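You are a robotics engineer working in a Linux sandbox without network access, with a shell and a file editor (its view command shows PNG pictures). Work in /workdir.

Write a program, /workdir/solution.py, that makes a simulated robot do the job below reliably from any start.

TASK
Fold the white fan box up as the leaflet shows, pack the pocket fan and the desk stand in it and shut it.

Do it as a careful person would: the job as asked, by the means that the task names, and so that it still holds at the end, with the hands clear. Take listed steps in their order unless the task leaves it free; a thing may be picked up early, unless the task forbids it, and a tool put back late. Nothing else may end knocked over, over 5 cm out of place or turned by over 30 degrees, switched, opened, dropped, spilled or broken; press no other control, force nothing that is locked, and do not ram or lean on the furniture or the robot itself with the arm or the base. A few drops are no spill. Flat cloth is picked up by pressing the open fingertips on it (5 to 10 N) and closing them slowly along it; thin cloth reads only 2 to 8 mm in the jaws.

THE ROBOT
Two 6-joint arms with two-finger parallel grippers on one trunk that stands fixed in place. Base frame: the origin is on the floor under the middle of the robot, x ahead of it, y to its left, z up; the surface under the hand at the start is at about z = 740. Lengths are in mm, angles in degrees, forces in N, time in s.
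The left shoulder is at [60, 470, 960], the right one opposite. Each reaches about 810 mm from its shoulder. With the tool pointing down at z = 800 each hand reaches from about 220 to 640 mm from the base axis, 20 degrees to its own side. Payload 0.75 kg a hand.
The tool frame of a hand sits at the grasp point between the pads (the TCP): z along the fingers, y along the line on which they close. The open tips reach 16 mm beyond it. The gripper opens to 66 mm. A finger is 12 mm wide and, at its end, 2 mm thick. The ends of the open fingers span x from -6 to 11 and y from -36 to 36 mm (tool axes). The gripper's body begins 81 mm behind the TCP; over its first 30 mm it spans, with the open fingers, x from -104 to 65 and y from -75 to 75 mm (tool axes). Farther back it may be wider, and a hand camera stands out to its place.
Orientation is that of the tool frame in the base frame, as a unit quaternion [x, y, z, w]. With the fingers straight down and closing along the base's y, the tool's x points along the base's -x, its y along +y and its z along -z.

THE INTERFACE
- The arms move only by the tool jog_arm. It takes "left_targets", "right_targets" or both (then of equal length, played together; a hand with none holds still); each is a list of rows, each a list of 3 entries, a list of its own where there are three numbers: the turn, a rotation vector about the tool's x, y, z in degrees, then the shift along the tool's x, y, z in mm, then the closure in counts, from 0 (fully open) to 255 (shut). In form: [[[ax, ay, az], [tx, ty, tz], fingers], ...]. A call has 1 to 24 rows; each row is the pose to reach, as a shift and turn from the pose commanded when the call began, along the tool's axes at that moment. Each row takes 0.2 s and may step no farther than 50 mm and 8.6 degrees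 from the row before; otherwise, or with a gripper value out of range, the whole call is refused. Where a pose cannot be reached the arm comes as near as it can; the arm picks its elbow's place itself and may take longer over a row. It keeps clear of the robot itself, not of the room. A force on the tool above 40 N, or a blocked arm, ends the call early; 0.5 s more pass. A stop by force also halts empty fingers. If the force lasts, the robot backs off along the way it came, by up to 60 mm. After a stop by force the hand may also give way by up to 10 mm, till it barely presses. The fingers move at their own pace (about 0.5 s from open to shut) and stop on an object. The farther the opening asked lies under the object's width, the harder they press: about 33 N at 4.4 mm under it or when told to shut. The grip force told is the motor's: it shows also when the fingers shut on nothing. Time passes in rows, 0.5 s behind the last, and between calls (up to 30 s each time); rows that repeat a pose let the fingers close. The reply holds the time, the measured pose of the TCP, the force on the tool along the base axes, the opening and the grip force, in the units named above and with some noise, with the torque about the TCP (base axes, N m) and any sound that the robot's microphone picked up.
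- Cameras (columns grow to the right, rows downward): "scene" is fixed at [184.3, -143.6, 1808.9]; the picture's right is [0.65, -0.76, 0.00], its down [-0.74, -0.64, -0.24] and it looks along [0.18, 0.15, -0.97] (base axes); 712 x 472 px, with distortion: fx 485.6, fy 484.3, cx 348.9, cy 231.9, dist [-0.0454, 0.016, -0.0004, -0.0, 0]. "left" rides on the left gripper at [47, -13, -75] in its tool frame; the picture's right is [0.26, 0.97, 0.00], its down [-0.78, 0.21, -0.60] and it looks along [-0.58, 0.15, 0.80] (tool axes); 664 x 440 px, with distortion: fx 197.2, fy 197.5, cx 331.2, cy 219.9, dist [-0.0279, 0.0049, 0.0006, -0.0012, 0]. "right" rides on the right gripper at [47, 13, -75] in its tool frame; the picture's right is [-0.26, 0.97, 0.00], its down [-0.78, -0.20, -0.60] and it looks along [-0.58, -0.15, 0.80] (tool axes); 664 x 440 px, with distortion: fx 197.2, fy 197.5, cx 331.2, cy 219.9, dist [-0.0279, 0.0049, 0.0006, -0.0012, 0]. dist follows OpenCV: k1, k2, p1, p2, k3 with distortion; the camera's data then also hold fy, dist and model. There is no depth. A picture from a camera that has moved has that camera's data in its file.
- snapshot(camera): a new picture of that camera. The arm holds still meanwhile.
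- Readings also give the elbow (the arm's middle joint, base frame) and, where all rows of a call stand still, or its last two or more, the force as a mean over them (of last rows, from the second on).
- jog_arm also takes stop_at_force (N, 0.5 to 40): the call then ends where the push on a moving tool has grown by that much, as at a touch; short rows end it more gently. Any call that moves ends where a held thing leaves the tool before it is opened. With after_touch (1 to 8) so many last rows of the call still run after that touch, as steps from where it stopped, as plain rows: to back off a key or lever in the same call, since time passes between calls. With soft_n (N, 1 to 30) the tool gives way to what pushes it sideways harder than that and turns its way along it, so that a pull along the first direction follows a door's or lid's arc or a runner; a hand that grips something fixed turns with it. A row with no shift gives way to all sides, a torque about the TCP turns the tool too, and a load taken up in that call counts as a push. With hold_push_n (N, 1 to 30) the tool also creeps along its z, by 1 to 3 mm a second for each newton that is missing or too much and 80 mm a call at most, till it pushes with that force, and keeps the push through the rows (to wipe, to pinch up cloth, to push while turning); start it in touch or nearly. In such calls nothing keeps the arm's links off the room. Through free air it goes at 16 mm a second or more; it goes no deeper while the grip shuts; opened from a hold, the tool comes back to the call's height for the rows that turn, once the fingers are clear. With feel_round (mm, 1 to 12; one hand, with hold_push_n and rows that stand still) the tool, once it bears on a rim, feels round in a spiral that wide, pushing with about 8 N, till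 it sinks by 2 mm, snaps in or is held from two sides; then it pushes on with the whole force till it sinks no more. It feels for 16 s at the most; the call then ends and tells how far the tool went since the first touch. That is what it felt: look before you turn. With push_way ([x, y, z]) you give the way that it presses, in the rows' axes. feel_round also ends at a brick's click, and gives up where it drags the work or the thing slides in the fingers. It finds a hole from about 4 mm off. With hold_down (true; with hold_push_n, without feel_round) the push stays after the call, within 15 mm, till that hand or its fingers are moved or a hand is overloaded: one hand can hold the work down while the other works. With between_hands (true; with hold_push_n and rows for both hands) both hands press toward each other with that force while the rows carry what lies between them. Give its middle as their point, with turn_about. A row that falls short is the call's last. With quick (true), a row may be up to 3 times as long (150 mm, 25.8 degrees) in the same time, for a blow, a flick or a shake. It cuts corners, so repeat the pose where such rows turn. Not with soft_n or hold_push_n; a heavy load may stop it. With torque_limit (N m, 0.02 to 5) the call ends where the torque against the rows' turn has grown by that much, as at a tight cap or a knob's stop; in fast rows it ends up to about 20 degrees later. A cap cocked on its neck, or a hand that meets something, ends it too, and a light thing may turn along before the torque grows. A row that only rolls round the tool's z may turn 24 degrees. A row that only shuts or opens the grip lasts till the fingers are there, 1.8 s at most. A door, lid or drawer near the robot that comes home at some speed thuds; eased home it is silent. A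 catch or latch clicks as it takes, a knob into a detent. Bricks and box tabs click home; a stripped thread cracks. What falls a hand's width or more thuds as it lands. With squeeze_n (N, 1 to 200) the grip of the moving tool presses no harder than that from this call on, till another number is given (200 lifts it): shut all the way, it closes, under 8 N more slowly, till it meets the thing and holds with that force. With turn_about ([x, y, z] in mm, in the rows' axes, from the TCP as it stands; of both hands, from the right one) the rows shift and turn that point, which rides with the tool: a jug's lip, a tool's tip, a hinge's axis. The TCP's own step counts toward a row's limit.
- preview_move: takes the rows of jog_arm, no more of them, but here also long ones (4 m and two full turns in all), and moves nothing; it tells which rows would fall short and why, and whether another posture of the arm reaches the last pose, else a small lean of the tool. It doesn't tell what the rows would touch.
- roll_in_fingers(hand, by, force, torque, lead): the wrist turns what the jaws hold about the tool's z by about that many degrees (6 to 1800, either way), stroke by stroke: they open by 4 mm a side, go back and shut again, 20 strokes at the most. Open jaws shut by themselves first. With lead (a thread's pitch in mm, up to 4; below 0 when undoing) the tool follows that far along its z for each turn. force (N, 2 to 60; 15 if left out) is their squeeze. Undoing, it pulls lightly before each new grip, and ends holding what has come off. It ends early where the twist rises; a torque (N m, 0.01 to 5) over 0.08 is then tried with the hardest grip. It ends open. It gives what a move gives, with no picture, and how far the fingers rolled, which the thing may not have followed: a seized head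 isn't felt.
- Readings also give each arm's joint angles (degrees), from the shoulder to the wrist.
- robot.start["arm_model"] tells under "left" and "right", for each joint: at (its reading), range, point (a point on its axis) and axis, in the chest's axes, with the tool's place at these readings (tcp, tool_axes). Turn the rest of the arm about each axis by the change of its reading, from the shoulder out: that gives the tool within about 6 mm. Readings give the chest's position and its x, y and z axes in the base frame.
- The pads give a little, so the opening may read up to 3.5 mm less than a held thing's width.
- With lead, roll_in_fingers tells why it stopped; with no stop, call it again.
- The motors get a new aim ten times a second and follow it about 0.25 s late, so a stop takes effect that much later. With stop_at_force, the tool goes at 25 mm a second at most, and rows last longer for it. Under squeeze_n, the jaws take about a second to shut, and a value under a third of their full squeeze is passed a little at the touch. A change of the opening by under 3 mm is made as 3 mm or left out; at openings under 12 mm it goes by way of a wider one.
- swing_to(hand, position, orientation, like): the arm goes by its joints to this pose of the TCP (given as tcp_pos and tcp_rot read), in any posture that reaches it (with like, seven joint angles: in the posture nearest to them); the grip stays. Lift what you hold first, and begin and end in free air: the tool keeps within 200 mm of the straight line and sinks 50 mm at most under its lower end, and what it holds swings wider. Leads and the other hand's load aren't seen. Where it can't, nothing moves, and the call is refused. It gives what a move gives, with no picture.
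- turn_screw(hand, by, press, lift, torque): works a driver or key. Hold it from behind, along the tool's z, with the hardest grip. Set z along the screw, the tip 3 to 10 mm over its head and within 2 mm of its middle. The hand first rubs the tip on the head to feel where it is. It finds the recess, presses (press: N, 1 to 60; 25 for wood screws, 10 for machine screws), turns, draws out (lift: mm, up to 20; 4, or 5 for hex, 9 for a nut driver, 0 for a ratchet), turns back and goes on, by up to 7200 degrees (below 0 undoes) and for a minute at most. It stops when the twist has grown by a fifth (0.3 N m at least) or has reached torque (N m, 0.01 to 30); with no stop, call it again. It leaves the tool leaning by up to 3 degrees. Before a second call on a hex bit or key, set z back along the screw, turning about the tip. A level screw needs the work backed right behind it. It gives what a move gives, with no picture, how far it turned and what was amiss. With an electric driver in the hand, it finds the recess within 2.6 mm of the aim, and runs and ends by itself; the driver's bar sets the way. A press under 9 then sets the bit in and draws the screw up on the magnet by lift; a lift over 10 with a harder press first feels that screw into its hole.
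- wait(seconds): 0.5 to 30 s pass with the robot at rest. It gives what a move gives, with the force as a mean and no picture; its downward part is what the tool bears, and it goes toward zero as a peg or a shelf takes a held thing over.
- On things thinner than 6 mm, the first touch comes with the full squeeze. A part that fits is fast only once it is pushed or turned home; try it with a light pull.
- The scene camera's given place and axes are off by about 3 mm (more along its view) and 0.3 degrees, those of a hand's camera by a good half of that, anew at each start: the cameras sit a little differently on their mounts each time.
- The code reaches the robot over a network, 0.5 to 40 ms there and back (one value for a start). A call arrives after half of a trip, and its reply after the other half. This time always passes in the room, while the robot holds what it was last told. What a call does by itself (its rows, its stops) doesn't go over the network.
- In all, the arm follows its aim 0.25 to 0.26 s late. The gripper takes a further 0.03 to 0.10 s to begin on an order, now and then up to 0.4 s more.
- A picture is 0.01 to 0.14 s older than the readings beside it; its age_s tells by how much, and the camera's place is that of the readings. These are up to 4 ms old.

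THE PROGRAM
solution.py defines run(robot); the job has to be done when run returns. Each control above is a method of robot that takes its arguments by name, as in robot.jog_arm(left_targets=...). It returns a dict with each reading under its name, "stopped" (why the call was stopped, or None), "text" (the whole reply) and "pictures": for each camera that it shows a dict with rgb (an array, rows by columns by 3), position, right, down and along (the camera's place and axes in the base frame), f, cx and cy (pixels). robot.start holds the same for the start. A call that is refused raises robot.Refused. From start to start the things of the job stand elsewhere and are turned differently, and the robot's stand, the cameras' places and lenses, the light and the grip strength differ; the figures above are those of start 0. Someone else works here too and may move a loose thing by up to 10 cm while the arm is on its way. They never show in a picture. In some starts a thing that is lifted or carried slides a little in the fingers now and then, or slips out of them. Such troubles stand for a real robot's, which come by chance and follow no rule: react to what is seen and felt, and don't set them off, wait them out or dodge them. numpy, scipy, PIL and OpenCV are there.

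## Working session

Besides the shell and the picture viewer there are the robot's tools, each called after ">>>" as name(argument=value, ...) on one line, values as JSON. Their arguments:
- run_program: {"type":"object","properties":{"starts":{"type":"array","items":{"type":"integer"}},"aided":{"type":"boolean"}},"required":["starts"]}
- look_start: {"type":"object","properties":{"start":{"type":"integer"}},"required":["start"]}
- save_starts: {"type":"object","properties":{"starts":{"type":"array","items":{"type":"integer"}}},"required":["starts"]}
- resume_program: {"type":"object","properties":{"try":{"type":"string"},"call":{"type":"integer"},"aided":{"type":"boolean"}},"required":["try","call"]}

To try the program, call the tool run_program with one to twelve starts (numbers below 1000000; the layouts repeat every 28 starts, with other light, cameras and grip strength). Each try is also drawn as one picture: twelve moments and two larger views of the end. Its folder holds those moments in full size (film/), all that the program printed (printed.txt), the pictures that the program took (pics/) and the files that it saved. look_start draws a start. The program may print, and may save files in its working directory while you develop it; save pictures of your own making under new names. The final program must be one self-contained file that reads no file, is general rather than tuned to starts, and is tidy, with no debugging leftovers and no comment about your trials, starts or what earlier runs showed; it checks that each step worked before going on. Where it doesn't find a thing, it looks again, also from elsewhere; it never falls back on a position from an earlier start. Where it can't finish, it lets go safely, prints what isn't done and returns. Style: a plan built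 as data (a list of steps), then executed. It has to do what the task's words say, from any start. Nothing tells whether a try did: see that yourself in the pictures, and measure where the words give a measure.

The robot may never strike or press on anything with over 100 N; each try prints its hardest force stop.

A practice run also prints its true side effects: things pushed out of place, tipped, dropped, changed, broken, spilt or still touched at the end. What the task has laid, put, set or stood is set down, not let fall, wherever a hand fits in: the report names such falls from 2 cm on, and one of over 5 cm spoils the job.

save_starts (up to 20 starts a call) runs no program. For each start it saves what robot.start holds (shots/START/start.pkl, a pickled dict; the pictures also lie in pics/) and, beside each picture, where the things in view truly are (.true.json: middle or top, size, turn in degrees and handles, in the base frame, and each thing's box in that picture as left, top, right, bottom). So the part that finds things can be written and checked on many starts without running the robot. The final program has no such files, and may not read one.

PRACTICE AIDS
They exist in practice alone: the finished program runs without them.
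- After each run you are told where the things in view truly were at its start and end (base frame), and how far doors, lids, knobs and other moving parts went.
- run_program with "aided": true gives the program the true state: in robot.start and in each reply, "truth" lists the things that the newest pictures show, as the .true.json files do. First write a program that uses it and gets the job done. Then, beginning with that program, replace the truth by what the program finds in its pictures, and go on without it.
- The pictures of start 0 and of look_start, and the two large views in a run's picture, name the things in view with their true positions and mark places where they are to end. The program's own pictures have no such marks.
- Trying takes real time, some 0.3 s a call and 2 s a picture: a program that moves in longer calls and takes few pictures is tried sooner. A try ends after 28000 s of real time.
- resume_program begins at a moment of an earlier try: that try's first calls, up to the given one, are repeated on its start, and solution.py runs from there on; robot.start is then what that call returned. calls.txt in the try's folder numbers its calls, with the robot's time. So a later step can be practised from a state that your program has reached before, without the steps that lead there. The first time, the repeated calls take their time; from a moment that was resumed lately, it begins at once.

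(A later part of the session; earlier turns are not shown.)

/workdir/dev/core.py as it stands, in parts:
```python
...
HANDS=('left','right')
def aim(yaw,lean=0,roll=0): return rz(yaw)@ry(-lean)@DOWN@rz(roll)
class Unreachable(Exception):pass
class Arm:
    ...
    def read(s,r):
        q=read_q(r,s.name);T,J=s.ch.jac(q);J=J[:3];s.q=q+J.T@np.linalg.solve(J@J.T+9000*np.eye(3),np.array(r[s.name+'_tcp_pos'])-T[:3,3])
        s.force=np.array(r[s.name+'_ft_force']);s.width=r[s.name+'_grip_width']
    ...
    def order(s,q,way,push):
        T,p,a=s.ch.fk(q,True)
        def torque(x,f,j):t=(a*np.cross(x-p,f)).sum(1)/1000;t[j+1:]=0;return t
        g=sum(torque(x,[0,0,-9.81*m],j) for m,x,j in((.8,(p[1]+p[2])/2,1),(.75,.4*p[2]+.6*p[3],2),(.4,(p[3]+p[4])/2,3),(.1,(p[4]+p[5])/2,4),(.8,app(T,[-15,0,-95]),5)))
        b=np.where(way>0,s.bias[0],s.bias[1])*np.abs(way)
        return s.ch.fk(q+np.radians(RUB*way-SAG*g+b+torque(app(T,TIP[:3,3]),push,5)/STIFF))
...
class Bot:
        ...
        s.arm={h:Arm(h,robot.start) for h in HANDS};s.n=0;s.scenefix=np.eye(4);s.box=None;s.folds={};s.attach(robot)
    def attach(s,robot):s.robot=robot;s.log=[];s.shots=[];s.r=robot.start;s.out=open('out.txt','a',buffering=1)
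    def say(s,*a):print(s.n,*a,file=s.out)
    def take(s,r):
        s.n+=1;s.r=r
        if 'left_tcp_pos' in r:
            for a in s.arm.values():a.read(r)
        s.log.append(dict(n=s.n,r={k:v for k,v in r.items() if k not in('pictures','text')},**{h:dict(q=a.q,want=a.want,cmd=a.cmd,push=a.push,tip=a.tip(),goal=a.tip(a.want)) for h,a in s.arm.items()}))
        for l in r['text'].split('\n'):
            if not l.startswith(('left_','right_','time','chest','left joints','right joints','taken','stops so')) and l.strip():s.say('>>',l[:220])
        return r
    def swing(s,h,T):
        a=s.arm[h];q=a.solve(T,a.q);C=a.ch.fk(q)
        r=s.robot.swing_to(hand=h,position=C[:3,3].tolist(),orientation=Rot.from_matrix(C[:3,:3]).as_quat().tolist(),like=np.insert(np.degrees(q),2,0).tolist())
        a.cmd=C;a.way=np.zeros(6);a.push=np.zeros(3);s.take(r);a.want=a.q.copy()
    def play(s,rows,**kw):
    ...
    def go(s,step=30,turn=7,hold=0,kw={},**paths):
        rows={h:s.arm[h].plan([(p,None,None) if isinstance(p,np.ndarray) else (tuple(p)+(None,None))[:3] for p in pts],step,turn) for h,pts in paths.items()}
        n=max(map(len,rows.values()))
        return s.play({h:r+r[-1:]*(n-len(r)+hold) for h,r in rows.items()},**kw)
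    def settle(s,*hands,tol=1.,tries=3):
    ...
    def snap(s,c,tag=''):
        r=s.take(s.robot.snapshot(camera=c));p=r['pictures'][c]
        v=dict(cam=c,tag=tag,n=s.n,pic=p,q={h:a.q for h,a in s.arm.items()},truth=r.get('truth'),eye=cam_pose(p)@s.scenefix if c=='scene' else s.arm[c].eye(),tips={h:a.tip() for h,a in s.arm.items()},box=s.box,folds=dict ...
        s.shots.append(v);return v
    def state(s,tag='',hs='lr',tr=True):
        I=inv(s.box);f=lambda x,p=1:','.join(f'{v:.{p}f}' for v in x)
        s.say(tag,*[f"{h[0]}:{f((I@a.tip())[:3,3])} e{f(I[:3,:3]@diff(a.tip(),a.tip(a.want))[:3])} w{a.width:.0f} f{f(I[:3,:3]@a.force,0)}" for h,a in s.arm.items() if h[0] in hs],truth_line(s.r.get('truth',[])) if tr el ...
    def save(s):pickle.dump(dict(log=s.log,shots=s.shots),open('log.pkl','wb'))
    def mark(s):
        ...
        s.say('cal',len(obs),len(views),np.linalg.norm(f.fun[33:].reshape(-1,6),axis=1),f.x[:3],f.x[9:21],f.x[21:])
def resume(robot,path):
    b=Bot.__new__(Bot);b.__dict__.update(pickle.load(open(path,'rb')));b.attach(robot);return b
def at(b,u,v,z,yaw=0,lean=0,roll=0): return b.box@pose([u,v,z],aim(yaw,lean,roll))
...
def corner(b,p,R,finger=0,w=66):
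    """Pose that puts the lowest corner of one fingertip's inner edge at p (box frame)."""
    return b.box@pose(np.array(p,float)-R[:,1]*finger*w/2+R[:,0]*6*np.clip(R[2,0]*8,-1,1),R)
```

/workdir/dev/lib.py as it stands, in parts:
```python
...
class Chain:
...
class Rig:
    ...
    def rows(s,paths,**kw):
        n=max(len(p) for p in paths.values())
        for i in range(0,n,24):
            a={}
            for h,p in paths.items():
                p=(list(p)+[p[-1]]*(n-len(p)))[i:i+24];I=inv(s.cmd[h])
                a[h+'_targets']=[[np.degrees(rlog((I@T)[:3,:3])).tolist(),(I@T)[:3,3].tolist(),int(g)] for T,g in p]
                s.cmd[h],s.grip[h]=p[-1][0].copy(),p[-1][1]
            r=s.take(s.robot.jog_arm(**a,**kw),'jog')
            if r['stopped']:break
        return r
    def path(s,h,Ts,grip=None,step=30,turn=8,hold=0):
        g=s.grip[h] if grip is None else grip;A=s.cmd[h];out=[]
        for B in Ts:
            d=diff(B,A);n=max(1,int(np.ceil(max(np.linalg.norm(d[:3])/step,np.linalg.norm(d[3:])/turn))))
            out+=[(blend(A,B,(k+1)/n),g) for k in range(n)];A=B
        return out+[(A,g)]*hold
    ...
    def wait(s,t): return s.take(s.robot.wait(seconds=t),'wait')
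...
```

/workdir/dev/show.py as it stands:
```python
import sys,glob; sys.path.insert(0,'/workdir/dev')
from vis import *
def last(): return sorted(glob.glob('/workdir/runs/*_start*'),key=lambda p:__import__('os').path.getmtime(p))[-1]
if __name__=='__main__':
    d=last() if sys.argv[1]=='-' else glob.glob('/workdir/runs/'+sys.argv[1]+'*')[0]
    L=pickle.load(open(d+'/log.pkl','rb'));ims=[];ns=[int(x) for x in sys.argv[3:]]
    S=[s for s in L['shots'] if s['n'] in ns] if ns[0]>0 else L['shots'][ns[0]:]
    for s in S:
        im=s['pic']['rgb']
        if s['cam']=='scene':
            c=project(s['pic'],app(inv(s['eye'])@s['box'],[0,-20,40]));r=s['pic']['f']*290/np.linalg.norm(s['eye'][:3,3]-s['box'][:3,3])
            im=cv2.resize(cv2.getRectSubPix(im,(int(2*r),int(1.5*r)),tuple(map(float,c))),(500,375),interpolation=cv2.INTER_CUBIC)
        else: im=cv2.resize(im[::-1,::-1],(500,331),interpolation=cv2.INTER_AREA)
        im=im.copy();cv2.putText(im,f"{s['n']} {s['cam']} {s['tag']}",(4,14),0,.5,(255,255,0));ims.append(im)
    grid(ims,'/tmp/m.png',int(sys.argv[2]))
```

>>> resume_program(try="007_start21", call=29, aided=true)

```text
start 21: the program crashed; ended at 58 s after 12 calls; force stops 0; side effects: fan box is still touched; fan box left side is still touched; picture: runs/011_start21/film.png
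truly, at the start (base frame, mm): white fan box middle [393.0, 94.0, 741.0], turned -178.0 degrees; pocket fan middle [329.0, 394.0, 751.0], turned 43.0 degrees; white fan box inside top [393.0, 93.0, 743.0], turned -178.0 degrees; desk stand middle [471.0, -259.0, 748.0], turned -125.0 degrees; white fan box inner wall middle [388.0, 244.0, 741.0], turned to -0.0 degrees (shut 90.0, open 0.0); white fan box wall top middle [389.0, 215.0, 741.0], turned to -0.0 degrees (shut 90.0, open 0.0); white fan box front wall middle [390.0, 185.0, 741.0], turned to -0.0 degrees (shut 90.0, open 0.0); white fan box left front ear middle [543.0, 189.0, 741.0], turned to -0.0 degrees (shut 90.0, open 0.0); white fan box right back ear middle [243.0, -1.0, 741.0], turned to 0.0 degrees (shut 90.0, open 0.0); white fan box right lid wing middle [258.0, -90.0, 741.0], turned to 0.0 degrees (shut 90.0, open 0.0); white fan box back wall middle [396.0, 4.0, 741.0], turned to -0.0 degrees (shut 90.0, open 0.0); white fan box right side middle [240.0, 89.0, 741.0], turned to 0.0 degrees (shut 90.0, open 0.0); white fan box lid middle [399.0, -82.0, 741.0], turned to -0.0 degrees (shut 90.0, open 0.0); white fan box left side middle [546.0, 99.0, 741.0], turned to 0.0 degrees (shut 90.0, open 0.0); white fan box lid flap middle [402.0, -163.0, 741.0], turned to -0.0 degrees (shut 90.0, open 0.0); white fan box right front ear middle [237.0, 179.0, 741.0], turned to -0.0 degrees (shut 90.0, open 0.0)
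truly, at the end (base frame, mm): white fan box middle [393.0, 95.0, 741.0], turned -178.0 degrees; pocket fan middle [329.0, 394.0, 751.0], turned 43.0 degrees; white fan box inside top [393.0, 93.0, 743.0], turned -178.0 degrees; desk stand middle [471.0, -259.0, 748.0], turned -125.0 degrees; white fan box left side middle [542.0, 101.0, 757.0], turned to 34.7 degrees (shut 90.0, open 0.0); white fan box left front ear middle [538.0, 191.0, 757.0], turned to 0.0 degrees (shut 90.0, open 0.0); white fan box left back ear middle [545.0, 11.0, 757.0], turned to 0.0 degrees (shut 90.0, open 0.0); white fan box front wall middle [389.0, 185.0, 742.0], turned to 0.0 degrees (shut 90.0, open 0.0); white fan box back wall middle [397.0, 4.0, 742.0], turned to 0.0 degrees (shut 90.0, open 0.0); white fan box wall top middle [388.0, 215.0, 742.0], turned to -0.0 degrees (shut 90.0, open 0.0); white fan box left lid wing middle [542.0, -78.0, 742.0], turned to 0.0 degrees (shut 90.0, open 0.0); white fan box inner wall middle [387.0, 244.0, 742.0], turned to -0.0 degrees (shut 90.0, open 0.0); leaflet middle [737.0, 29.0, 873.0], turned -90.0 degrees; white fan box lid middle [401.0, -81.0, 742.0], turned to -0.0 degrees (shut 90.0, open 0.0); white fan box right side middle [240.0, 88.0, 742.0], turned to 0.0 degrees (shut 90.0, open 0.0); white fan box right front ear middle [237.0, 178.0, 742.0], turned to 0.0 degrees (shut 90.0, open 0.0)
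truly, parts that move: white fan box inner wall turns from 90 (shut) to 0 (open) degrees: -0 at the start, -0 to -0 on the way, -0 at the end; white fan box wall top turns from 90 (shut) to 0 (open) degrees: -0 at the start, -0 to -0 on the way, -0 at the end; white fan box front wall turns from 90 (shut) to 0 (open) degrees: -0 at the start, -0 to -0 on the way, 0 at the end; white fan box left front ear turns from 90 (shut) to 0 (open) degrees: -0 at the start, -0 to -0 on the way, 0 at the end; white fan box right back ear turns from 90 (shut) to 0 (open) degrees: 0 at the start, 0 to 0 on the way, 0 at the end; white fan box right lid wing turns from 90 (shut) to 0 (open) degrees: 0 at the start, 0 to 0 on the way, 0 at the end; white fan box back wall turns from 90 (shut) to 0 (open) degrees: -0 at the start, -0 to -0 on the way, 0 at the end; white fan box right side turns from 90 (shut) to 0 (open) degrees: 0 at the start, 0 to 0 on the way, 0 at the end
Traceback (most recent call last):
  File "solution.py", line 5, in run
    try: exp(b)
         ~~~^^^
  File "solution.py", line 16, in exp
    b.go(left=[L(t,118+(66-w)/2,2.8,w)],turn=3);b.state(t,'l');b.say(b.r['left_grip_width'],b.r['left_gripper_force'],b.r['left_ft_torque'])
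    ~~~~^^^^^^^^^^^^^^^^^^^^^^^^^^^^^^^^^^^^^^^
  File "/workdir/dev/core.py", line 73, in go
    rows={h:s.arm[h].plan([(p,None,None) if isinstance(p,np.ndarray) else (tuple(p)+(None,None))[:3] for p in pts],step,turn) for h,pts in paths.items()}
            ~~~~~~~~~~~~~^^^^^^^^^^^^^^^^^^^^^^^^^^^^^^^^^^^^^^^^^^^^^^^^^^^^^^^^^^^^^^^^^^^^^^^^^^^^^^^^^^^^^^^^^^^^^^^^^^^^
  File "/workdir/dev/core.py", line 35, in plan
    q1=s.solve(blend(A,B,k),q);dq=np.degrees(q1-q);way=np.clip(way+dq/.06,-1,1);q=q1
  File "/workdir/dev/core.py", line 20, in solve
    if e>1 or q[2]<np.radians(14) or (q<s.ch.lim[:,0]+.04).any() or (q>s.ch.lim[:,1]-.04).any():raise Unreachable(f'{s.name} {T[:3,3]} q={np.degrees(q)} e={e:.1f}')
                                                                                                ^^^^^^^^^^^^^^^^^^^^^^^^^^^^^^^^^^^^^^^^^^^^^^^^^^^^^^^^^^^^^^^^^^^^
core.Unreachable: left [535.9 106.2 762.3] q=[  36.2   42.9   95.1  117.     5.2 -174.4] e=8.1
```

```bash
cd /workdir; cat $(ls -dt runs/*_start* | head -1)/out.txt; ulimit -v 2500000; python3 dev/show.py - 3 -6
```

```text
34 hover l:151.3,5.2,13.2 e0.2,0.4,-0.3 w66 f3,-1,-4 
35 down l:152.1,4.7,3.7 e1.0,-0.1,-0.6 w66 f3,-2,19 
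37 shut l:151.6,4.9,3.6 e0.5,0.1,-0.7 w60 f-1,1,20 | 396,94,741 y2
37 8.1 [-0.13, 0.44, -0.09]
38 -3 l:149.7,7.1,6.7 e-1.1,2.3,-0.7 w58 f10,-6,9 | 393,95,741 y2 Fs=6
38 58.0 6.7 [-0.09, 0.7, -0.08]
39 -10 l:148.6,6.8,10.0 e-1.4,2.0,-0.9 w58 f10,-6,10 | 393,95,741 y2 Fs=13
39 57.6 5.8 [0.0, 0.64, -0.11]
40 -20 l:146.8,6.4,15.6 e-1.4,1.6,-0.3 w56 f7,-4,9 | 393,95,741 y2 Fs=24
40 56.3 6.2 [-0.1, 0.61, -0.05]
41 -30 l:143.8,6.0,19.7 e-1.7,1.2,-0.6 w55 f3,-1,9 | 393,95,741 y2 Fs=35
41 55.4 3.1 [-0.1, 0.57, -0.13]
```

```bash
cd /workdir
cat > solution.py <<'E'
import sys; sys.path.insert(0,'/workdir/dev')
from core import *
def run(robot):
    b=resume(robot,'/workdir/runs/007_start21/state29.pkl')
    try: exp(b)
    finally: b.save()
def exp(b):
    b.snap('scene')
    B=b.box[:3,:3]
    R=lambda t,l=25:ry(t)@aim(-90,l,0);fi=np.sign(R(0)[0,1])
    L=lambda t,u,z,w,l=25:corner(b,[u,10,z],R(t,l),-fi,w)
    b.go(left=[(L(2.5,118,70,66),66)]);b.go(left=[L(2.5,118,12,66)],step=10);b.settle('left');b.state('hover','l',0)
    b.go(left=[L(2.5,118,2.8,66),(None,None,[0,0,-8]),(None,None,[0,0,-15])],step=3);b.state('down','l',0)
    b.go(left=[(None,50)],hold=4,kw=dict(squeeze_n=9));b.state('shut','l');w=b.arm['left'].width
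    for t,l in((-10,25),(-20,15),(-30,8),(-40,5),(-48,5)):
        b.go(left=[L(t,118+(66-w)/2,2.8,w,l)],turn=4);b.state(t,'l');b.say(b.r['left_grip_width'],b.r['left_gripper_force'],b.r['left_ft_torque'],np.degrees(b.arm['left'].q))
    b.snap('left')
    b.go(left=[(None,66)],hold=2);b.state('open','l')
    b.go(left=[(None,66,[0,0,0]),L(-48,118,15,66,5),L(-30,118,60,66,5),L(0,130,70,66,30)],hold=2);b.state('up','l')
    b.take(b.robot.wait(seconds=10));b.state('later','');b.snap('scene')
    H=lambda z:at(b,20,-50,z,90,40)
    b.go(right=[(H(60),66)]);b.go(right=[H(14)],step=10)
    b.go(right=[(H(6),66,[0,0,0]),(H(6),66,[0,0,-10])],step=3);b.state('hold','r',0)
    R2=ry(5)@aim(-90,35,0)
    K=lambda u,z:corner(b,[u,10,z],R2,fi)
    def arc(a,r=42,t=-1.4):
        c,s=np.cos(np.radians(a)),np.sin(np.radians(a))
        return K(126.5+r*c-t*s,1.4+r*s+t*c)
    b.go(left=[K(192,70),K(192,4),K(170,4)],step=10);b.state('under','l')
    lo=10
    for top in(60,90,105,120,135,150):
        b.go(left=[arc(a) for a in np.arange(lo,top+1,5)],step=5);b.state(top,'l');lo=max(10,top-70)
        if top in(90,135):b.snap('scene')
        b.go(left=[arc(a) for a in np.arange(top,lo-1,-10)],step=10);b.state('back','l')
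    b.take(b.robot.wait(seconds=10));b.state('later','');b.snap('left');b.take(b.robot.wait(seconds=30));b.state('later','');b.snap('scene')
E
```

```text
(no output)
```

>>> resume_program(try="007_start21", call=29, aided=true)

```text
start 21: the program crashed; ended at 61 s after 13 calls; force stops 0; side effects: fan box is still touched; picture: runs/012_start21/film.png
truly, at the start (base frame, mm): white fan box middle [393.0, 94.0, 741.0], turned -178.0 degrees; pocket fan middle [329.0, 394.0, 751.0], turned 43.0 degrees; white fan box inside top [393.0, 93.0, 743.0], turned -178.0 degrees; desk stand middle [471.0, -259.0, 748.0], turned -125.0 degrees; white fan box inner wall middle [388.0, 244.0, 741.0], turned to -0.0 degrees (shut 90.0, open 0.0); white fan box wall top middle [389.0, 215.0, 741.0], turned to -0.0 degrees (shut 90.0, open 0.0); white fan box front wall middle [390.0, 185.0, 741.0], turned to -0.0 degrees (shut 90.0, open 0.0); white fan box left front ear middle [543.0, 189.0, 741.0], turned to -0.0 degrees (shut 90.0, open 0.0); white fan box right back ear middle [243.0, -1.0, 741.0], turned to 0.0 degrees (shut 90.0, open 0.0); white fan box right lid wing middle [258.0, -90.0, 741.0], turned to 0.0 degrees (shut 90.0, open 0.0); white fan box back wall middle [396.0, 4.0, 741.0], turned to -0.0 degrees (shut 90.0, open 0.0); white fan box right side middle [240.0, 89.0, 741.0], turned to 0.0 degrees (shut 90.0, open 0.0); white fan box lid middle [399.0, -82.0, 741.0], turned to -0.0 degrees (shut 90.0, open 0.0); white fan box left side middle [546.0, 99.0, 741.0], turned to 0.0 degrees (shut 90.0, open 0.0); white fan box lid flap middle [402.0, -163.0, 741.0], turned to -0.0 degrees (shut 90.0, open 0.0); white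 fan box right front ear middle [237.0, 179.0, 741.0], turned to -0.0 degrees (shut 90.0, open 0.0)
truly, at the end (base frame, mm): white fan box middle [392.0, 96.0, 741.0], turned -177.0 degrees; pocket fan middle [329.0, 394.0, 751.0], turned 43.0 degrees; white fan box inside top [392.0, 94.0, 743.0], turned -177.0 degrees; desk stand middle [471.0, -259.0, 748.0], turned -125.0 degrees; white fan box left side middle [545.0, 103.0, 743.0], turned to 3.7 degrees (shut 90.0, open 0.0); white fan box left front ear middle [540.0, 193.0, 743.0], turned to 0.0 degrees (shut 90.0, open 0.0); white fan box left back ear middle [549.0, 13.0, 743.0], turned to 0.0 degrees (shut 90.0, open 0.0); white fan box front wall middle [387.0, 186.0, 742.0], turned to 0.0 degrees (shut 90.0, open 0.0); white fan box back wall middle [397.0, 5.0, 742.0], turned to 0.0 degrees (shut 90.0, open 0.0); white fan box wall top middle [386.0, 216.0, 742.0], turned to 0.0 degrees (shut 90.0, open 0.0); white fan box left lid wing middle [542.0, -76.0, 742.0], turned to 0.0 degrees (shut 90.0, open 0.0); white fan box inner wall middle [384.0, 245.0, 742.0], turned to -0.0 degrees (shut 90.0, open 0.0); leaflet middle [737.0, 29.0, 873.0], turned -90.0 degrees; white fan box lid middle [401.0, -80.0, 742.0], turned to -0.0 degrees (shut 90.0, open 0.0); white fan box right side middle [239.0, 88.0, 742.0], turned to 0.0 degrees (shut 90.0, open 0.0); white fan box lid flap middle [405.0, -161.0, 742.0], turned to 0.0 degrees (shut 90.0, open 0.0)
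truly, parts that move: white fan box inner wall turns from 90 (shut) to 0 (open) degrees: -0 at the start, -0 to -0 on the way, -0 at the end; white fan box wall top turns from 90 (shut) to 0 (open) degrees: -0 at the start, -0 to -0 on the way, 0 at the end; white fan box front wall turns from 90 (shut) to 0 (open) degrees: -0 at the start, -0 to -0 on the way, 0 at the end; white fan box left front ear turns from 90 (shut) to 0 (open) degrees: -0 at the start, -0 to -0 on the way, 0 at the end; white fan box right back ear turns from 90 (shut) to 0 (open) degrees: 0 at the start, 0 to 0 on the way, 0 at the end; white fan box right lid wing turns from 90 (shut) to 0 (open) degrees: 0 at the start, 0 to 0 on the way, 0 at the end; white fan box back wall turns from 90 (shut) to 0 (open) degrees: -0 at the start, -0 to -0 on the way, 0 at the end; white fan box right side turns from 90 (shut) to 0 (open) degrees: 0 at the start, 0 to 0 on the way, 0 at the end
Traceback (most recent call last):
  File "solution.py", line 5, in run
    try: exp(b)
         ~~~^^^
  File "solution.py", line 18, in exp
    b.go(left=[(None,66)],hold=2);b.state('open','l')
    ~~~~^^^^^^^^^^^^^^^^^^^^^^^^^
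  File "/workdir/dev/core.py", line 75, in go
    return s.play({h:r+r[-1:]*(n-len(r)+hold) for h,r in rows.items()},**kw)
           ~~~~~~^^^^^^^^^^^^^^^^^^^^^^^^^^^^^^^^^^^^^^^^^^^^^^^^^^^^^^^^^^^
  File "/workdir/dev/core.py", line 70, in play
    if r['stopped'] or 'out of reach' in r['text']:raise RuntimeError('stopped')
                                                   ^^^^^^^^^^^^^^^^^^^^^^^^^^^^^
RuntimeError: stopped
```

```bash
cd /workdir; cat $(ls -dt runs/*_start* | head -1)/out.txt; ulimit -v 2500000; python3 dev/show.py - 3 -6
```

```text
33 hover l:150.8,4.0,13.5 e-0.3,-0.5,0.4 w66 f6,-4,-2 
34 down l:151.8,4.2,3.2 e0.7,-0.4,-0.7 w66 f5,-3,20 
35 shut l:152.0,4.3,3.1 e0.9,-0.3,-0.7 w60 f-7,4,19 | 396,94,741 y2
36 -10 l:148.6,7.0,9.3 e-1.5,2.5,-1.2 w58 f10,-6,10 | 393,95,741 y3 Fs=13
36 57.8 7.9 [-0.08, 0.58, 0.03] [ 32.1  50.4  72.1  24.9  37.7 -74.3]
37 -20 l:145.2,6.2,12.1 e-3.5,2.0,-2.4 w51 f4,-3,10 | 394,95,741 y3 Fs=4
37 51.2 0.0 [-0.05, 0.25, 0.03] [ 38.1  47.9  75.7  -1.5  31.6 -51.1]
38 -30 l:143.4,6.0,16.1 e-3.2,1.7,-2.5 w51 f5,-6,9 | 394,95,741 y3 Fs=4
38 50.8 0.0 [-0.19, 0.07, -0.03] [ 43.   46.8  79.5 -29.7  29.  -23.9]
39 -40 l:139.7,6.7,19.8 e-4.0,-0.1,-2.6 w51 f8,-8,7 | 393,95,741 y3 Fs=4
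39 50.7 0.1 [-0.26, 0.08, -0.09] [ 46.8  46.2  84.9 -58.6  28.4   5.4]
40 -48 l:136.4,6.5,21.9 e-4.4,-0.8,-3.5 w50 f-4,-0,21 | 393,96,741 y3 Fs=4
40 50.0 0.1 [0.01, 0.39, 0.17] [ 49.1  46.4  89.1 -80.2  30.6  27. ]
42 >> left hand out of reach, approached as far as the arm can: row 1 (row 1: the arm can't take that pose from this posture; short by 0.0 mm and 4.0 degrees)
```

```bash
cd /workdir; d=$(ls -dt runs/*_start* | head -1); tail -8 $d/calls.txt | cut -c1-400; ulimit -v 2500000; python3 - <<'E'
import sys; sys.path.insert(0,'dev')
from core import *
L=pickle.load(open('runs/012_start21/log.pkl','rb'))
s=pickle.load(open('shots/21/start.pkl','rb'));print(s['arm_model']['left'])
ch=Chain(s['arm_model']['left'])
for l in L['log'][-5:]:
    q,e=ch.ik(l['left']['cmd'],l['left']['q']);print(l['n'],np.degrees(l['left']['q']),np.degrees(q),e,l['r']['left_joint angles'] if 'left_joint angles' in l['r'] else '')
E
```

```text
35 51.4 s jog_arm
36 52.7 s jog_arm
37 54.6 s jog_arm
38 56.0 s jog_arm
39 57.2 s jog_arm
40 58.3 s jog_arm
41 58.4 s snapshot
42 60.6 s jog_arm
{'at': [18.15, 13.99, 0.0, 88.07, 0.0, 78.97, 17.99], 'range': [[-175.0, 175.0], [-104.0, 70.0], [0.0, 0.0], [2.0, 178.0], [-175.0, 175.0], [-105.0, 126.0], [-175.0, 175.0]], 'point': [[60.0, 470.0, -48.0], [60.0, 470.0, 0.0], [60.0, 470.0, 0.0], [183.8, 429.4, 276.7], [369.7, 368.5, 234.9], [462.6, 338.0, 214.0], [460.8, 338.6, 109.3]], 'axis': [[0.0, 0.0, -1.0], [0.3115, 0.9502, 0.0], [0.0, 0.0, 0.0], [0.3115, 0.9502, 0.0], [-0.9293, 0.3047, 0.2089], [0.3115, 0.9502, -0.0001], [0.0171, -0.0056, 0.9998]], 'slides': [False, False, False, False, False, False, False], 'tcp': [459.2, 339.1, 14.3], 'tool_axes': [[-0.9999, 0.0019, 0.0163], [0.002, 1.0, 0.0055], [-0.0163, 0.0056, -0.9999]]}
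38 [ 43.   46.8  79.5 -29.7  29.  -23.9] [ 43.1  46.9  80.3 -30.2  29.5 -23.4] 0.00015578311574486754 [43.0, 46.9, 0.0, 79.5, -29.7, 29.0, -23.9]
39 [ 46.8  46.2  84.9 -58.6  28.4   5.4] [ 46.7  46.3  85.7 -58.3  29.    5. ] 8.105840192005085e-05 [46.8, 46.2, 0.0, 84.9, -58.6, 28.4, 5.4]
40 [ 49.1  46.4  89.1 -80.2  30.6  27. ] [ 48.9  48.1  90.2 -80.3  30.7  27.2] 0.001734116123121575 [49.1, 46.4, 0.0, 89.1, -80.2, 30.6, 27.0]
41 [ 49.1  46.4  89.1 -80.2  30.6  27. ] [ 48.9  48.1  90.2 -80.3  30.7  27.2] 0.001734116123121575 
42 [ 48.8  46.   89.  -80.8  30.7  27. ] [ 48.9  48.1  90.2 -80.3  30.7  27.2] 0.003124478776134738 [48.8, 46.0, 0.0, 89.0, -80.8, 30.7, 27.0]
```

View /workdir/runs/012_start21/film.png

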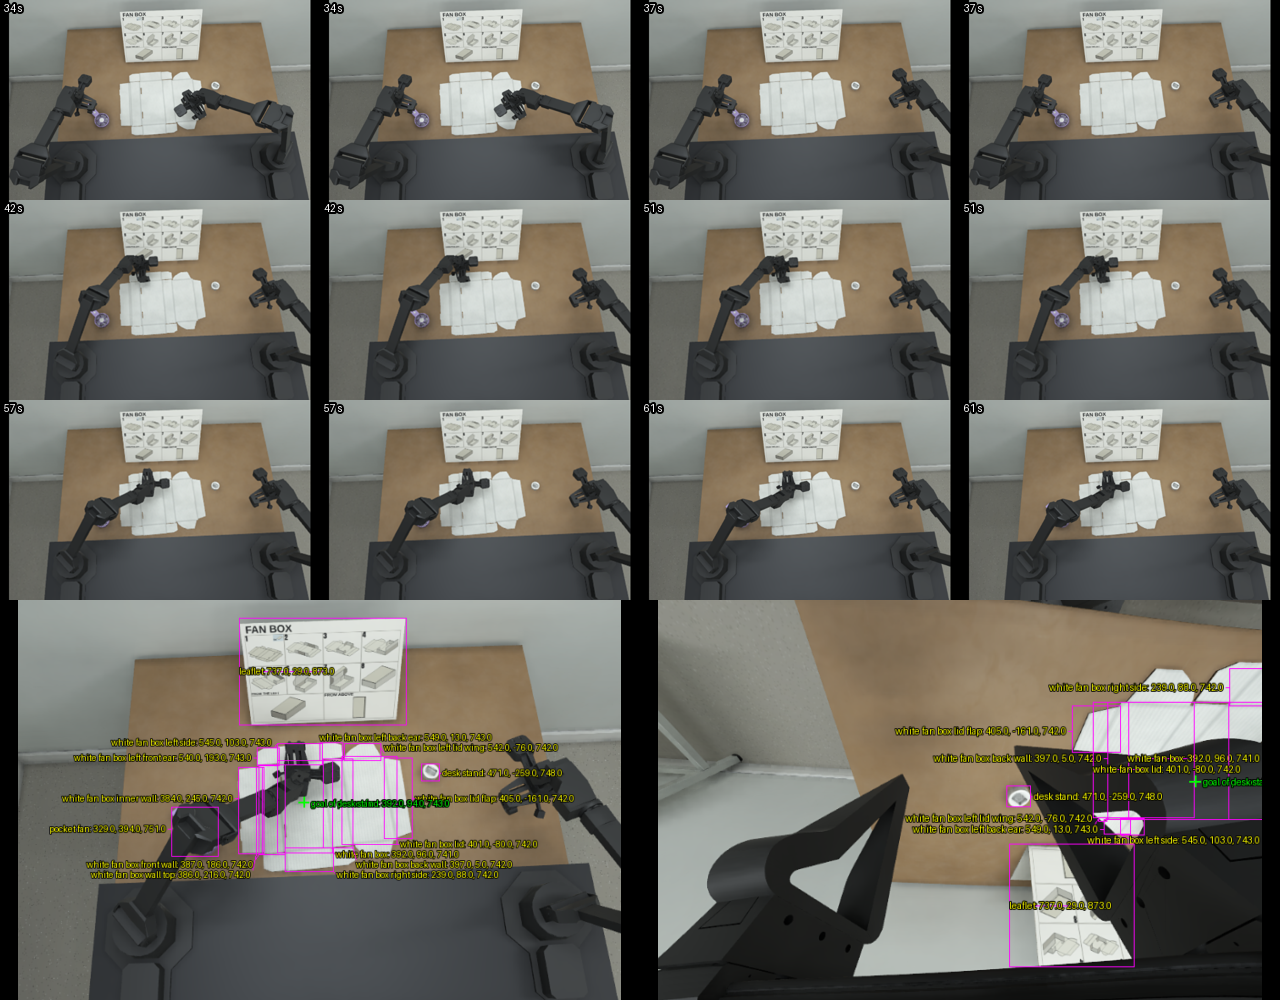

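```bash
cd /workdir; cp solution.py dev/exp12.py; cat > solution.py <<'E'
def run(robot):
    o=open('out.txt','w')
    def t(r): print(r['text'][:900],'\n',file=o)
    Z=[[0,0,0],[0,0,0],62]
    t(robot.preview_move(left_targets=[Z]))
    t(robot.preview_move(left_targets=[[[0,0,0],[0,0,0],0]]))
    t(robot.preview_move(left_targets=[[[0,0,0],[0,0,-10],0]]))
    t(robot.preview_move(left_targets=[[[3,0,0],[0,0,0],0]]))
    t(robot.preview_move(left_targets=[[[-3,0,0],[0,0,0],0]]))
    t(robot.jog_arm(left_targets=[Z]))
    t(robot.jog_arm(left_targets=[[[0,0,0],[0,0,0],0]]*3))
    t(robot.jog_arm(left_targets=[[[0,0,0],[0,0,-10],0]]))
E
```

```text
(no output)
```

>>> resume_program(try="012_start21", call=41)

```text
start 21: the program ran to its end; ended at 62 s after 8 calls; force stops 0; side effects: fan box is still touched; picture: runs/013_start21/film.png
truly, at the start (base frame, mm): white fan box middle [393.0, 94.0, 741.0], turned -178.0 degrees; pocket fan middle [329.0, 394.0, 751.0], turned 43.0 degrees; white fan box inside top [393.0, 93.0, 743.0], turned -178.0 degrees; desk stand middle [471.0, -259.0, 748.0], turned -125.0 degrees; white fan box inner wall middle [388.0, 244.0, 741.0], turned to -0.0 degrees (shut 90.0, open 0.0); white fan box wall top middle [389.0, 215.0, 741.0], turned to -0.0 degrees (shut 90.0, open 0.0); white fan box front wall middle [390.0, 185.0, 741.0], turned to -0.0 degrees (shut 90.0, open 0.0); white fan box left front ear middle [543.0, 189.0, 741.0], turned to -0.0 degrees (shut 90.0, open 0.0); white fan box right back ear middle [243.0, -1.0, 741.0], turned to 0.0 degrees (shut 90.0, open 0.0); white fan box right lid wing middle [258.0, -90.0, 741.0], turned to 0.0 degrees (shut 90.0, open 0.0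); white fan box back wall middle [396.0, 4.0, 741.0], turned to -0.0 degrees (shut 90.0, open 0.0); white fan box right side middle [240.0, 89.0, 741.0], turned to 0.0 degrees (shut 90.0, open 0.0); white fan box lid middle [399.0, -82.0, 741.0], turned to -0.0 degrees (shut 90.0, open 0.0); white fan box left side middle [546.0, 99.0, 741.0], turned to 0.0 degrees (shut 90.0, open 0.0); white fan box lid flap middle [402.0, -163.0, 741.0], turned to -0.0 degrees (shut 90.0, open 0.0); white fan box right front ear middle [237.0, 179.0, 741.0], turned to -0.0 degrees (shut 90.0, open 0.0)
truly, at the end (base frame, mm): white fan box middle [390.0, 97.0, 741.0], turned -177.0 degrees; pocket fan middle [329.0, 394.0, 751.0], turned 43.0 degrees; white fan box inside top [390.0, 95.0, 743.0], turned -177.0 degrees; desk stand middle [471.0, -259.0, 748.0], turned -125.0 degrees; white fan box left side middle [542.0, 105.0, 743.0], turned to 3.7 degrees (shut 90.0, open 0.0); white fan box left front ear middle [537.0, 195.0, 743.0], turned to 0.0 degrees (shut 90.0, open 0.0); white fan box left back ear middle [547.0, 15.0, 743.0], turned to 0.0 degrees (shut 90.0, open 0.0); white fan box front wall middle [384.0, 187.0, 742.0], turned to 0.0 degrees (shut 90.0, open 0.0); white fan box back wall middle [395.0, 6.0, 742.0], turned to 0.0 degrees (shut 90.0, open 0.0); white fan box wall top middle [383.0, 217.0, 742.0], turned to 0.0 degrees (shut 90.0, open 0.0); white fan box left lid wing middle [541.0, -75.0, 742.0], turned to 0.0 degrees (shut 90.0, open 0.0); white fan box inner wall middle [381.0, 246.0, 742.0], turned to -0.0 degrees (shut 90.0, open 0.0); white fan box lid middle [399.0, -79.0, 742.0], turned to -0.0 degrees (shut 90.0, open 0.0); leaflet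 middle [737.0, 29.0, 873.0], turned -90.0 degrees; white fan box right side middle [237.0, 88.0, 742.0], turned to 0.0 degrees (shut 90.0, open 0.0); white fan box right front ear middle [232.0, 178.0, 742.0], turned to 0.0 degrees (shut 90.0, open 0.0)
truly, parts that move: white fan box inner wall turns from 90 (shut) to 0 (open) degrees: -0 at the start, -0 to -0 on the way, -0 at the end; white fan box wall top turns from 90 (shut) to 0 (open) degrees: -0 at the start, -0 to -0 on the way, 0 at the end; white fan box front wall turns from 90 (shut) to 0 (open) degrees: -0 at the start, -0 to -0 on the way, 0 at the end; white fan box left front ear turns from 90 (shut) to 0 (open) degrees: -0 at the start, -0 to -0 on the way, 0 at the end; white fan box right back ear turns from 90 (shut) to 0 (open) degrees: 0 at the start, 0 to 0 on the way, 0 at the end; white fan box right lid wing turns from 90 (shut) to 0 (open) degrees: 0 at the start, 0 to 0 on the way, 0 at the end; white fan box back wall turns from 90 (shut) to 0 (open) degrees: -0 at the start, -0 to -0 on the way, 0 at the end; white fan box right side turns from 90 (shut) to 0 (open) degrees: 0 at the start, 0 to 0 on the way, 0 at the end
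```

```bash
cd /workdir; cat $(ls -dt runs/*_start* | head -1)/out.txt | grep -v '^right'
```

```text
every row is in reach 

every row is in reach 

every row is in reach 

every row is in reach 

every row is in reach 

time: 59.3
left_tcp_pos: [513.0, 99.7, 774.3]
left_tcp_rot: [0.65, 0.644, 0.253, 0.315]
left_ft_force: [-1.8, -0.1, 20.5]
left_mean force: [-2.18, -0.26, 20.54]
left_ft_torque: [0.01, 0.34, 0.09]
left_grip_width: 50.0
left_gripper_force: 0.0
left_joint angles: [49.1, 46.5, 0.0, 89.2, -80.5, 30.6, 26.9]
left_elbow: [229.0, 275.1, 1123.0]
left joints allow a turn about the tool's z of: [200.0, -150.0]
chest position: [-0.6, 0.1, 960.0]
chest axes: [[1.0, 0.0, 0.0004], [0.0, 1.0, 0.0001], [-0.0004, -0.0001, 1.0]] 

time: 61.3
left_tcp_pos: [517.2, 100.4, 780.3]
left_tcp_rot: [0.648, 0.643, 0.256, 0.319]
left_ft_force: [0.7, 0.2, 3.0]
left_mean force: [0.22, 0.65, 3.94]
left_ft_torque: [-0.04, 0.14, -0.03]
left_grip_width: 64.9
left_gripper_force: 0.1
left_joint angles: [48.8, 46.0, 0.0, 89.0, -80.9, 30.7, 26.8]
left_elbow: [229.2, 276.2, 1125.2]
left hand out of reach, approached as far as the arm can: row 1 (row 1: the arm can't take that pose from this posture; short by 0.0 mm and 4.0 degrees)
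left joints allow a turn about the tool's z of: [200.0, -150.0]
chest posit 

time: 62.1
left_tcp_pos: [511.6, 103.3, 779.6]
left_tcp_rot: [0.631, 0.644, 0.255, 0.35]
left_ft_force: [9.3, -7.5, 14.7]
left_ft_torque: [-0.21, 0.1, 0.09]
left_grip_width: 63.2
left_gripper_force: 0.1
left_joint angles: [49.2, 45.3, 0.0, 93.0, -92.8, 30.8, 41.1]
left_elbow: [227.0, 277.2, 1128.0]
left joints allow a turn about the tool's z of: [210.0, -130.0]
chest position: [-0.4, -0.0, 960.0]
chest axes: [[1.0, 0.0, 0.0002], [0.0, 1.0, 0.0001], [-0.0002, -0.0001, 1.0]] 
```

```bash
cd /workdir; ulimit -v 2500000; export OMP_NUM_THREADS=1; cat > dev/cmdfit.py <<'E'
import sys; sys.path.insert(0,'/workdir/dev')
from core import *
import glob
s=pickle.load(open('shots/21/start.pkl','rb'));CH={h:Chain(s['arm_model'][h]) for h in HANDS}
X=[];Y=[];N=[]
for d in sorted(glob.glob('runs/0*_start21/log.pkl')):
    if d<'runs/007':continue
    for l in pickle.load(open(d,'rb'))['log']:
        r=l['r']
        if 'left_tcp_pos' not in r or l['n']<3:continue
        for h in HANDS:
            ch=CH[h];q=l[h]['q'];qc,e=ch.ik(l[h]['cmd'],q);T,p,a=ch.fk(q,True);_,J=ch.jac(q)
            def torque(x,f,j):t=(a*np.cross(x-p,f)).sum(1)/1000;t[j+1:]=0;return t
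            g=sum(torque(x,[0,0,-9.81*m],j) for m,x,j in((.8,(p[1]+p[2])/2,1),(.75,.4*p[2]+.6*p[3],2),(.4,(p[3]+p[4])/2,3),(.1,(p[4]+p[5])/2,4),(.8,app(T,[-15,0,-95]),5)))
            tau=J[:3].T@np.array(r[h+'_ft_force'])/1000+J[3:].T@np.array(r[h+'_ft_torque'])
            X.append([tau,g]);Y.append(np.degrees(qc-q));N.append((d[5:8],l['n'],h))
X=np.array(X);Y=np.array(Y);np.set_printoptions(precision=3)
for j in range(6):
    A=np.c_[X[:,0,j],X[:,1,j],np.ones(len(X))];k=np.ones(len(X),bool)
    for _ in range(3):
        c=np.linalg.lstsq(A[k],Y[k,j],rcond=None)[0];e=Y[:,j]-A@c;k=np.abs(e)<3*e[k].std()
    print(j,c,'K',-1/c[0],'rms',e[k].std(),k.mean(),'worst',N[np.abs(e).argmax()],np.abs(e).max())
E
timeout 200 python3 dev/cmdfit.py
```

```text
0 [-0.146  0.     0.064] K 6.841196912683237 rms 0.192400588676206 0.9479166666666666 worst ('008', 64, 'left') 1.8688990384327289
1 [-0.242 -0.066 -0.402] K 4.138349574020164 rms 0.5375771201685644 0.9965277777777778 worst ('012', 42, 'left') 2.5185262615569117
2 [-0.203 -0.268  0.51 ] K 4.921107756766748 rms 0.22031314162880122 0.9826388888888888 worst ('012', 42, 'left') 1.438908117774584
3 [-0.836 -0.117 -0.021] K 1.1963848775262869 rms 0.2163100149057089 0.9756944444444444 worst ('012', 40, 'left') 0.8882092903059917
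4 [-0.024 -0.207  0.02 ] K 41.450241465527945 rms 0.2846736392140851 0.9965277777777778 worst ('007', 6, 'left') 0.9542106674184537
5 [-1.89  -1.478  0.084] K 0.5289989340297598 rms 0.27366731680369777 0.9826388888888888 worst ('011', 41, 'left') 1.76584371597989
```

```bash
cd /workdir; cat > solution.py <<'E'
import sys; sys.path.insert(0,'/workdir/dev')
from core import *
def run(robot):
    b=resume(robot,'/workdir/runs/007_start21/state29.pkl')
    try: exp(b)
    finally: b.save()
def exp(b):
    b.snap('scene')
    R=lambda t:rx(t)@aim(0,0,0);fi=np.sign(R(0)[1,1]);U=-70
    L=lambda t,v,z,w:corner(b,[U,v,z],R(t),fi,w)
    v0=-222
    b.go(right=[(L(2.5,v0,70,66),66)]);b.go(right=[L(2.5,v0,12,66)],step=10);b.settle('right');b.state('hover','r',0)
    b.go(right=[L(2.5,v0,2.8,66),(None,None,[0,0,-9]),(None,None,[0,0,-18])],step=3);b.state('down','r',0)
    b.go(right=[(None,46)],hold=4,kw=dict(squeeze_n=11));b.state('shut','r');w=b.arm['right'].width
    for t in(-10,-25,-40,-50):
        b.go(right=[L(t,v0-(66-w)/2,2.8,w)],turn=4);b.state(t,'r');b.say(b.r['right_grip_width'],b.r['right_gripper_force'],b.r['right_ft_torque'],np.degrees(b.arm['right'].q))
    b.snap('right')
    b.go(right=[(None,None,[0,0,0])],hold=1);b.state('unload','r')
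    b.go(right=[(L(-50,v0-(66-w)/2,4,66),66)],hold=2);b.state('open','r')
    b.go(right=[L(-50,v0,15,66),L(-30,v0,60,66),L(0,v0,70,66)]);b.state('up','r')
    b.take(b.robot.wait(seconds=10));b.state('later','');b.snap('scene')
    H=lambda z:at(b,-60,-150,z,-90,45)
    b.go(left=[(at(b,-60,0,100,-90,45),66),H(60)]);b.go(left=[H(14)],step=10)
    b.go(left=[(H(6),66,[0,0,0]),(H(6),66,[0,0,-12])],step=3);b.state('hold','l',0)
    R2=rx(25)@aim(0,0,0)
    K=lambda v,z:corner(b,[-60,v,z],R2,-fi)
    def arc(a,r=35,t=-1.4):
        c,s=np.cos(np.radians(a)),np.sin(np.radians(a))
        return K(-235.2-r*c+t*s,1.4+r*s+t*c)
    b.go(right=[K(-292,70),K(-292,3),K(-270,3)],step=10);b.state('under','r')
    lo=10
    for top in(60,75,90,105,120,135,150):
        b.go(right=[arc(a) for a in np.arange(lo,top+1,5)],step=5);b.state(top,'r');lo=max(10,top-70)
        if top in(90,135):b.snap('scene')
        b.go(right=[arc(a) for a in np.arange(top,lo-1,-10)],step=10);b.state('back','r')
    b.take(b.robot.wait(seconds=10));b.state('later','');b.snap('right');b.take(b.robot.wait(seconds=30));b.state('later','');b.snap('scene')
E
```

```text
(no output)
```

>>> resume_program(try="007_start21", call=29, aided=true)

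```text
start 21: the program crashed; ended at 58 s after 11 calls; force stops 0; side effects: fan box lid is still touched; picture: runs/014_start21/film.png
truly, at the start (base frame, mm): white fan box middle [393.0, 94.0, 741.0], turned -178.0 degrees; pocket fan middle [329.0, 394.0, 751.0], turned 43.0 degrees; white fan box inside top [393.0, 93.0, 743.0], turned -178.0 degrees; desk stand middle [471.0, -259.0, 748.0], turned -125.0 degrees; white fan box inner wall middle [388.0, 244.0, 741.0], turned to -0.0 degrees (shut 90.0, open 0.0); white fan box wall top middle [389.0, 215.0, 741.0], turned to -0.0 degrees (shut 90.0, open 0.0); white fan box front wall middle [390.0, 185.0, 741.0], turned to -0.0 degrees (shut 90.0, open 0.0); white fan box left front ear middle [543.0, 189.0, 741.0], turned to -0.0 degrees (shut 90.0, open 0.0); white fan box right back ear middle [243.0, -1.0, 741.0], turned to 0.0 degrees (shut 90.0, open 0.0); white fan box right lid wing middle [258.0, -90.0, 741.0], turned to 0.0 degrees (shut 90.0, open 0.0); white fan box back wall middle [396.0, 4.0, 741.0], turned to -0.0 degrees (shut 90.0, open 0.0); white fan box right side middle [240.0, 89.0, 741.0], turned to 0.0 degrees (shut 90.0, open 0.0); white fan box lid middle [399.0, -82.0, 741.0], turned to -0.0 degrees (shut 90.0, open 0.0); white fan box left side middle [546.0, 99.0, 741.0], turned to 0.0 degrees (shut 90.0, open 0.0); white fan box lid flap middle [402.0, -163.0, 741.0], turned to -0.0 degrees (shut 90.0, open 0.0); white fan box right front ear middle [237.0, 179.0, 741.0], turned to -0.0 degrees (shut 90.0, open 0.0)
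truly, at the end (base frame, mm): white fan box middle [394.0, 91.0, 742.0], turned -178.0 degrees; pocket fan middle [329.0, 394.0, 751.0], turned 43.0 degrees; white fan box inside top [394.0, 90.0, 743.0], turned -178.0 degrees; desk stand middle [471.0, -259.0, 748.0], turned -125.0 degrees; white fan box lid flap middle [402.0, -163.0, 752.0], turned to 26.7 degrees (shut 90.0, open 0.0); white fan box right lid wing middle [258.0, -92.0, 742.0], turned to 0.1 degrees (shut 90.0, open 0.0); white fan box lid middle [399.0, -85.0, 741.0], turned to 0.0 degrees (shut 90.0, open 0.0); white fan box back wall middle [396.0, 1.0, 742.0], turned to -0.0 degrees (shut 90.0, open 0.0); white fan box right back ear middle [243.0, -3.0, 742.0], turned to 0.0 degrees (shut 90.0, open 0.0); white fan box left lid wing middle [541.0, -83.0, 742.0], turned to 0.0 degrees (shut 90.0, open 0.0); white fan box right side middle [240.0, 87.0, 742.0], turned to 0.0 degrees (shut 90.0, open 0.0); white fan box left back ear middle [549.0, 6.0, 742.0], turned to -0.0 degrees (shut 90.0, open 0.0); white fan box inner wall middle [389.0, 241.0, 742.0], turned to 0.0 degrees (shut 90.0, open 0.0); white fan box wall top middle [390.0, 212.0, 742.0], turned to 0.0 degrees (shut 90.0, open 0.0); white fan box left side middle [547.0, 96.0, 742.0], turned to 0.0 degrees (shut 90.0, open 0.0); white fan box right front ear middle [238.0, 177.0, 742.0], turned to 0.0 degrees (shut 90.0, open 0.0)
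truly, parts that move: white fan box inner wall turns from 90 (shut) to 0 (open) degrees: -0 at the start, -0 to -0 on the way, 0 at the end; white fan box wall top turns from 90 (shut) to 0 (open) degrees: -0 at the start, -0 to -0 on the way, 0 at the end; white fan box front wall turns from 90 (shut) to 0 (open) degrees: -0 at the start, -0 to -0 on the way, 0 at the end; white fan box left front ear turns from 90 (shut) to 0 (open) degrees: -0 at the start, -0 to -0 on the way, -0 at the end; white fan box right back ear turns from 90 (shut) to 0 (open) degrees: 0 at the start, 0 to 0 on the way, 0 at the end; white fan box right lid wing turns from 90 (shut) to 0 (open) degrees: 0 at the start, 0 to 0.1 on the way, 0.1 at the end; white fan box back wall turns from 90 (shut) to 0 (open) degrees: -0 at the start, -0 to -0 on the way, -0 at the end; white fan box right side turns from 90 (shut) to 0 (open) degrees: 0 at the start, 0 to 0 on the way, 0 at the end
Traceback (most recent call last):
  File "solution.py", line 5, in run
    try: exp(b)
         ~~~^^^
  File "solution.py", line 16, in exp
    b.go(right=[L(t,v0-(66-w)/2,2.8,w)],turn=4);b.state(t,'r');b.say(b.r['right_grip_width'],b.r['right_gripper_force'],b.r['right_ft_torque'],np.degrees(b.arm['right'].q))
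    ~~~~^^^^^^^^^^^^^^^^^^^^^^^^^^^^^^^^^^^^^^^
  File "/workdir/dev/core.py", line 75, in go
    return s.play({h:r+r[-1:]*(n-len(r)+hold) for h,r in rows.items()},**kw)
           ~~~~~~^^^^^^^^^^^^^^^^^^^^^^^^^^^^^^^^^^^^^^^^^^^^^^^^^^^^^^^^^^^
  File "/workdir/dev/core.py", line 70, in play
    if r['stopped'] or 'out of reach' in r['text']:raise RuntimeError('stopped')
                                                   ^^^^^^^^^^^^^^^^^^^^^^^^^^^^^
RuntimeError: stopped
```

```bash
cd /workdir; cat $(ls -dt runs/*_start* | head -1)/out.txt; ulimit -v 2500000; python3 dev/show.py - 3 -6
```

```text
34 hover r:-70.1,-254.4,11.2 e-0.1,0.6,0.6 w66 f-2,-1,3 
35 down r:-70.2,-255.0,0.5 e-0.2,-0.0,-0.8 w66 f1,1,24 
36 shut r:-70.5,-254.2,0.5 e-0.5,0.7,-0.8 w58 f1,2,26 | 393,91,742 y2
37 -10 r:-70.4,-253.0,7.0 e-0.4,1.5,-0.8 w57 f-4,-5,20 | 393,91,742 y2 flap=16
37 57.3 9.7 [1.0, -0.02, -0.01] [51.5 36.  97.7 -7.5 55.3 54. ]
38 -25 r:-70.3,-250.9,13.9 e-0.3,1.4,-1.1 w53 f-2,-2,19 | 393,91,742 y2 flap=35
38 53.4 9.5 [0.61, 0.01, 0.06] [ 55.8  43.7  84.4 -14.8  74.4  60.4]
39 -40 r:-70.3,-248.9,18.8 e-0.3,-0.7,-2.7 w48 f-3,-8,18 | 393,91,742 y2 flap=51
39 47.9 5.2 [0.45, 0.01, 0.05] [ 58.8  53.8  69.4 -19.7  93.5  62.1]
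40 >> stopped in row 3 (right hand): the held thing left the tool; the commanded pose is now the measured one
```

```bash
cd /workdir; python3 - <<'E'
s=open('dev/core.py').read()
s=s.replace("""            if r['stopped'] or 'out of reach' in r['text']:raise RuntimeError('stopped')
""","""            if r['stopped']:
                for h in rows:
                    a=s.arm[h];a.want=a.q.copy();a.way=np.zeros(6);a.push=np.zeros(3);a.cmd=a.order(a.q,a.way,a.push)
                s.keep();return r
            if 'out of reach' in r['text']:raise RuntimeError('out of reach')
""")
s=s.replace("""        return r
    def swing(""","""        s.keep();return r
    def keep(s):s.states[s.n]=pickle.dumps({k:v for k,v in s.__dict__.items() if k not in('robot','log','shots','out','r','states')})
    def swing(""")
s=s.replace("s.take(r);a.want=a.q.copy()","s.take(r);a.want=a.q.copy();s.keep()")
s=s.replace("s.log=[];s.shots=[];s.r=robot.start","s.log=[];s.shots=[];s.states={};s.r=robot.start")
s=s.replace("def save(s):pickle.dump(dict(log=s.log,shots=s.shots),open('log.pkl','wb'))","def save(s):pickle.dump(dict(log=s.log,shots=s.shots),open('log.pkl','wb'));pickle.dump(s.states,open('states.pkl','wb'))")
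s=s.replace("""def resume(robot,path):
    b=Bot.__new__(Bot);b.__dict__.update(pickle.load(open(path,'rb')));b.attach(robot);return b""","""def resume(robot,path,n=None):
    import glob
    st=pickle.load(open(path,'rb')) if n is None else pickle.loads(pickle.load(open(glob.glob(f'/workdir/runs/{path}*/states.pkl')[0],'rb'))[n])
    b=Bot.__new__(Bot);b.__dict__.update(st);b.attach(robot);return b""")
open('dev/core.py','w').write(s)
s=open('solution.py').read()
s=s.replace("(-10,-25,-40,-50)","(-10,-25,-38)").replace("L(-50,","L(-38,")
open('solution.py','w').write(s)
E
cat > dev/o <<'E'
#!/bin/bash
cd /workdir; d=$(ls -dt runs/*_start* | head -1); echo $d; cat $d/out.txt | cut -c1-260 | tail -${N:-80}
ulimit -v 2500000; export OMP_NUM_THREADS=1
[ -n "$1" ] && timeout 100 python3 dev/show.py - "$@"
true
E
chmod +x dev/o
```

```text
(no output)
```

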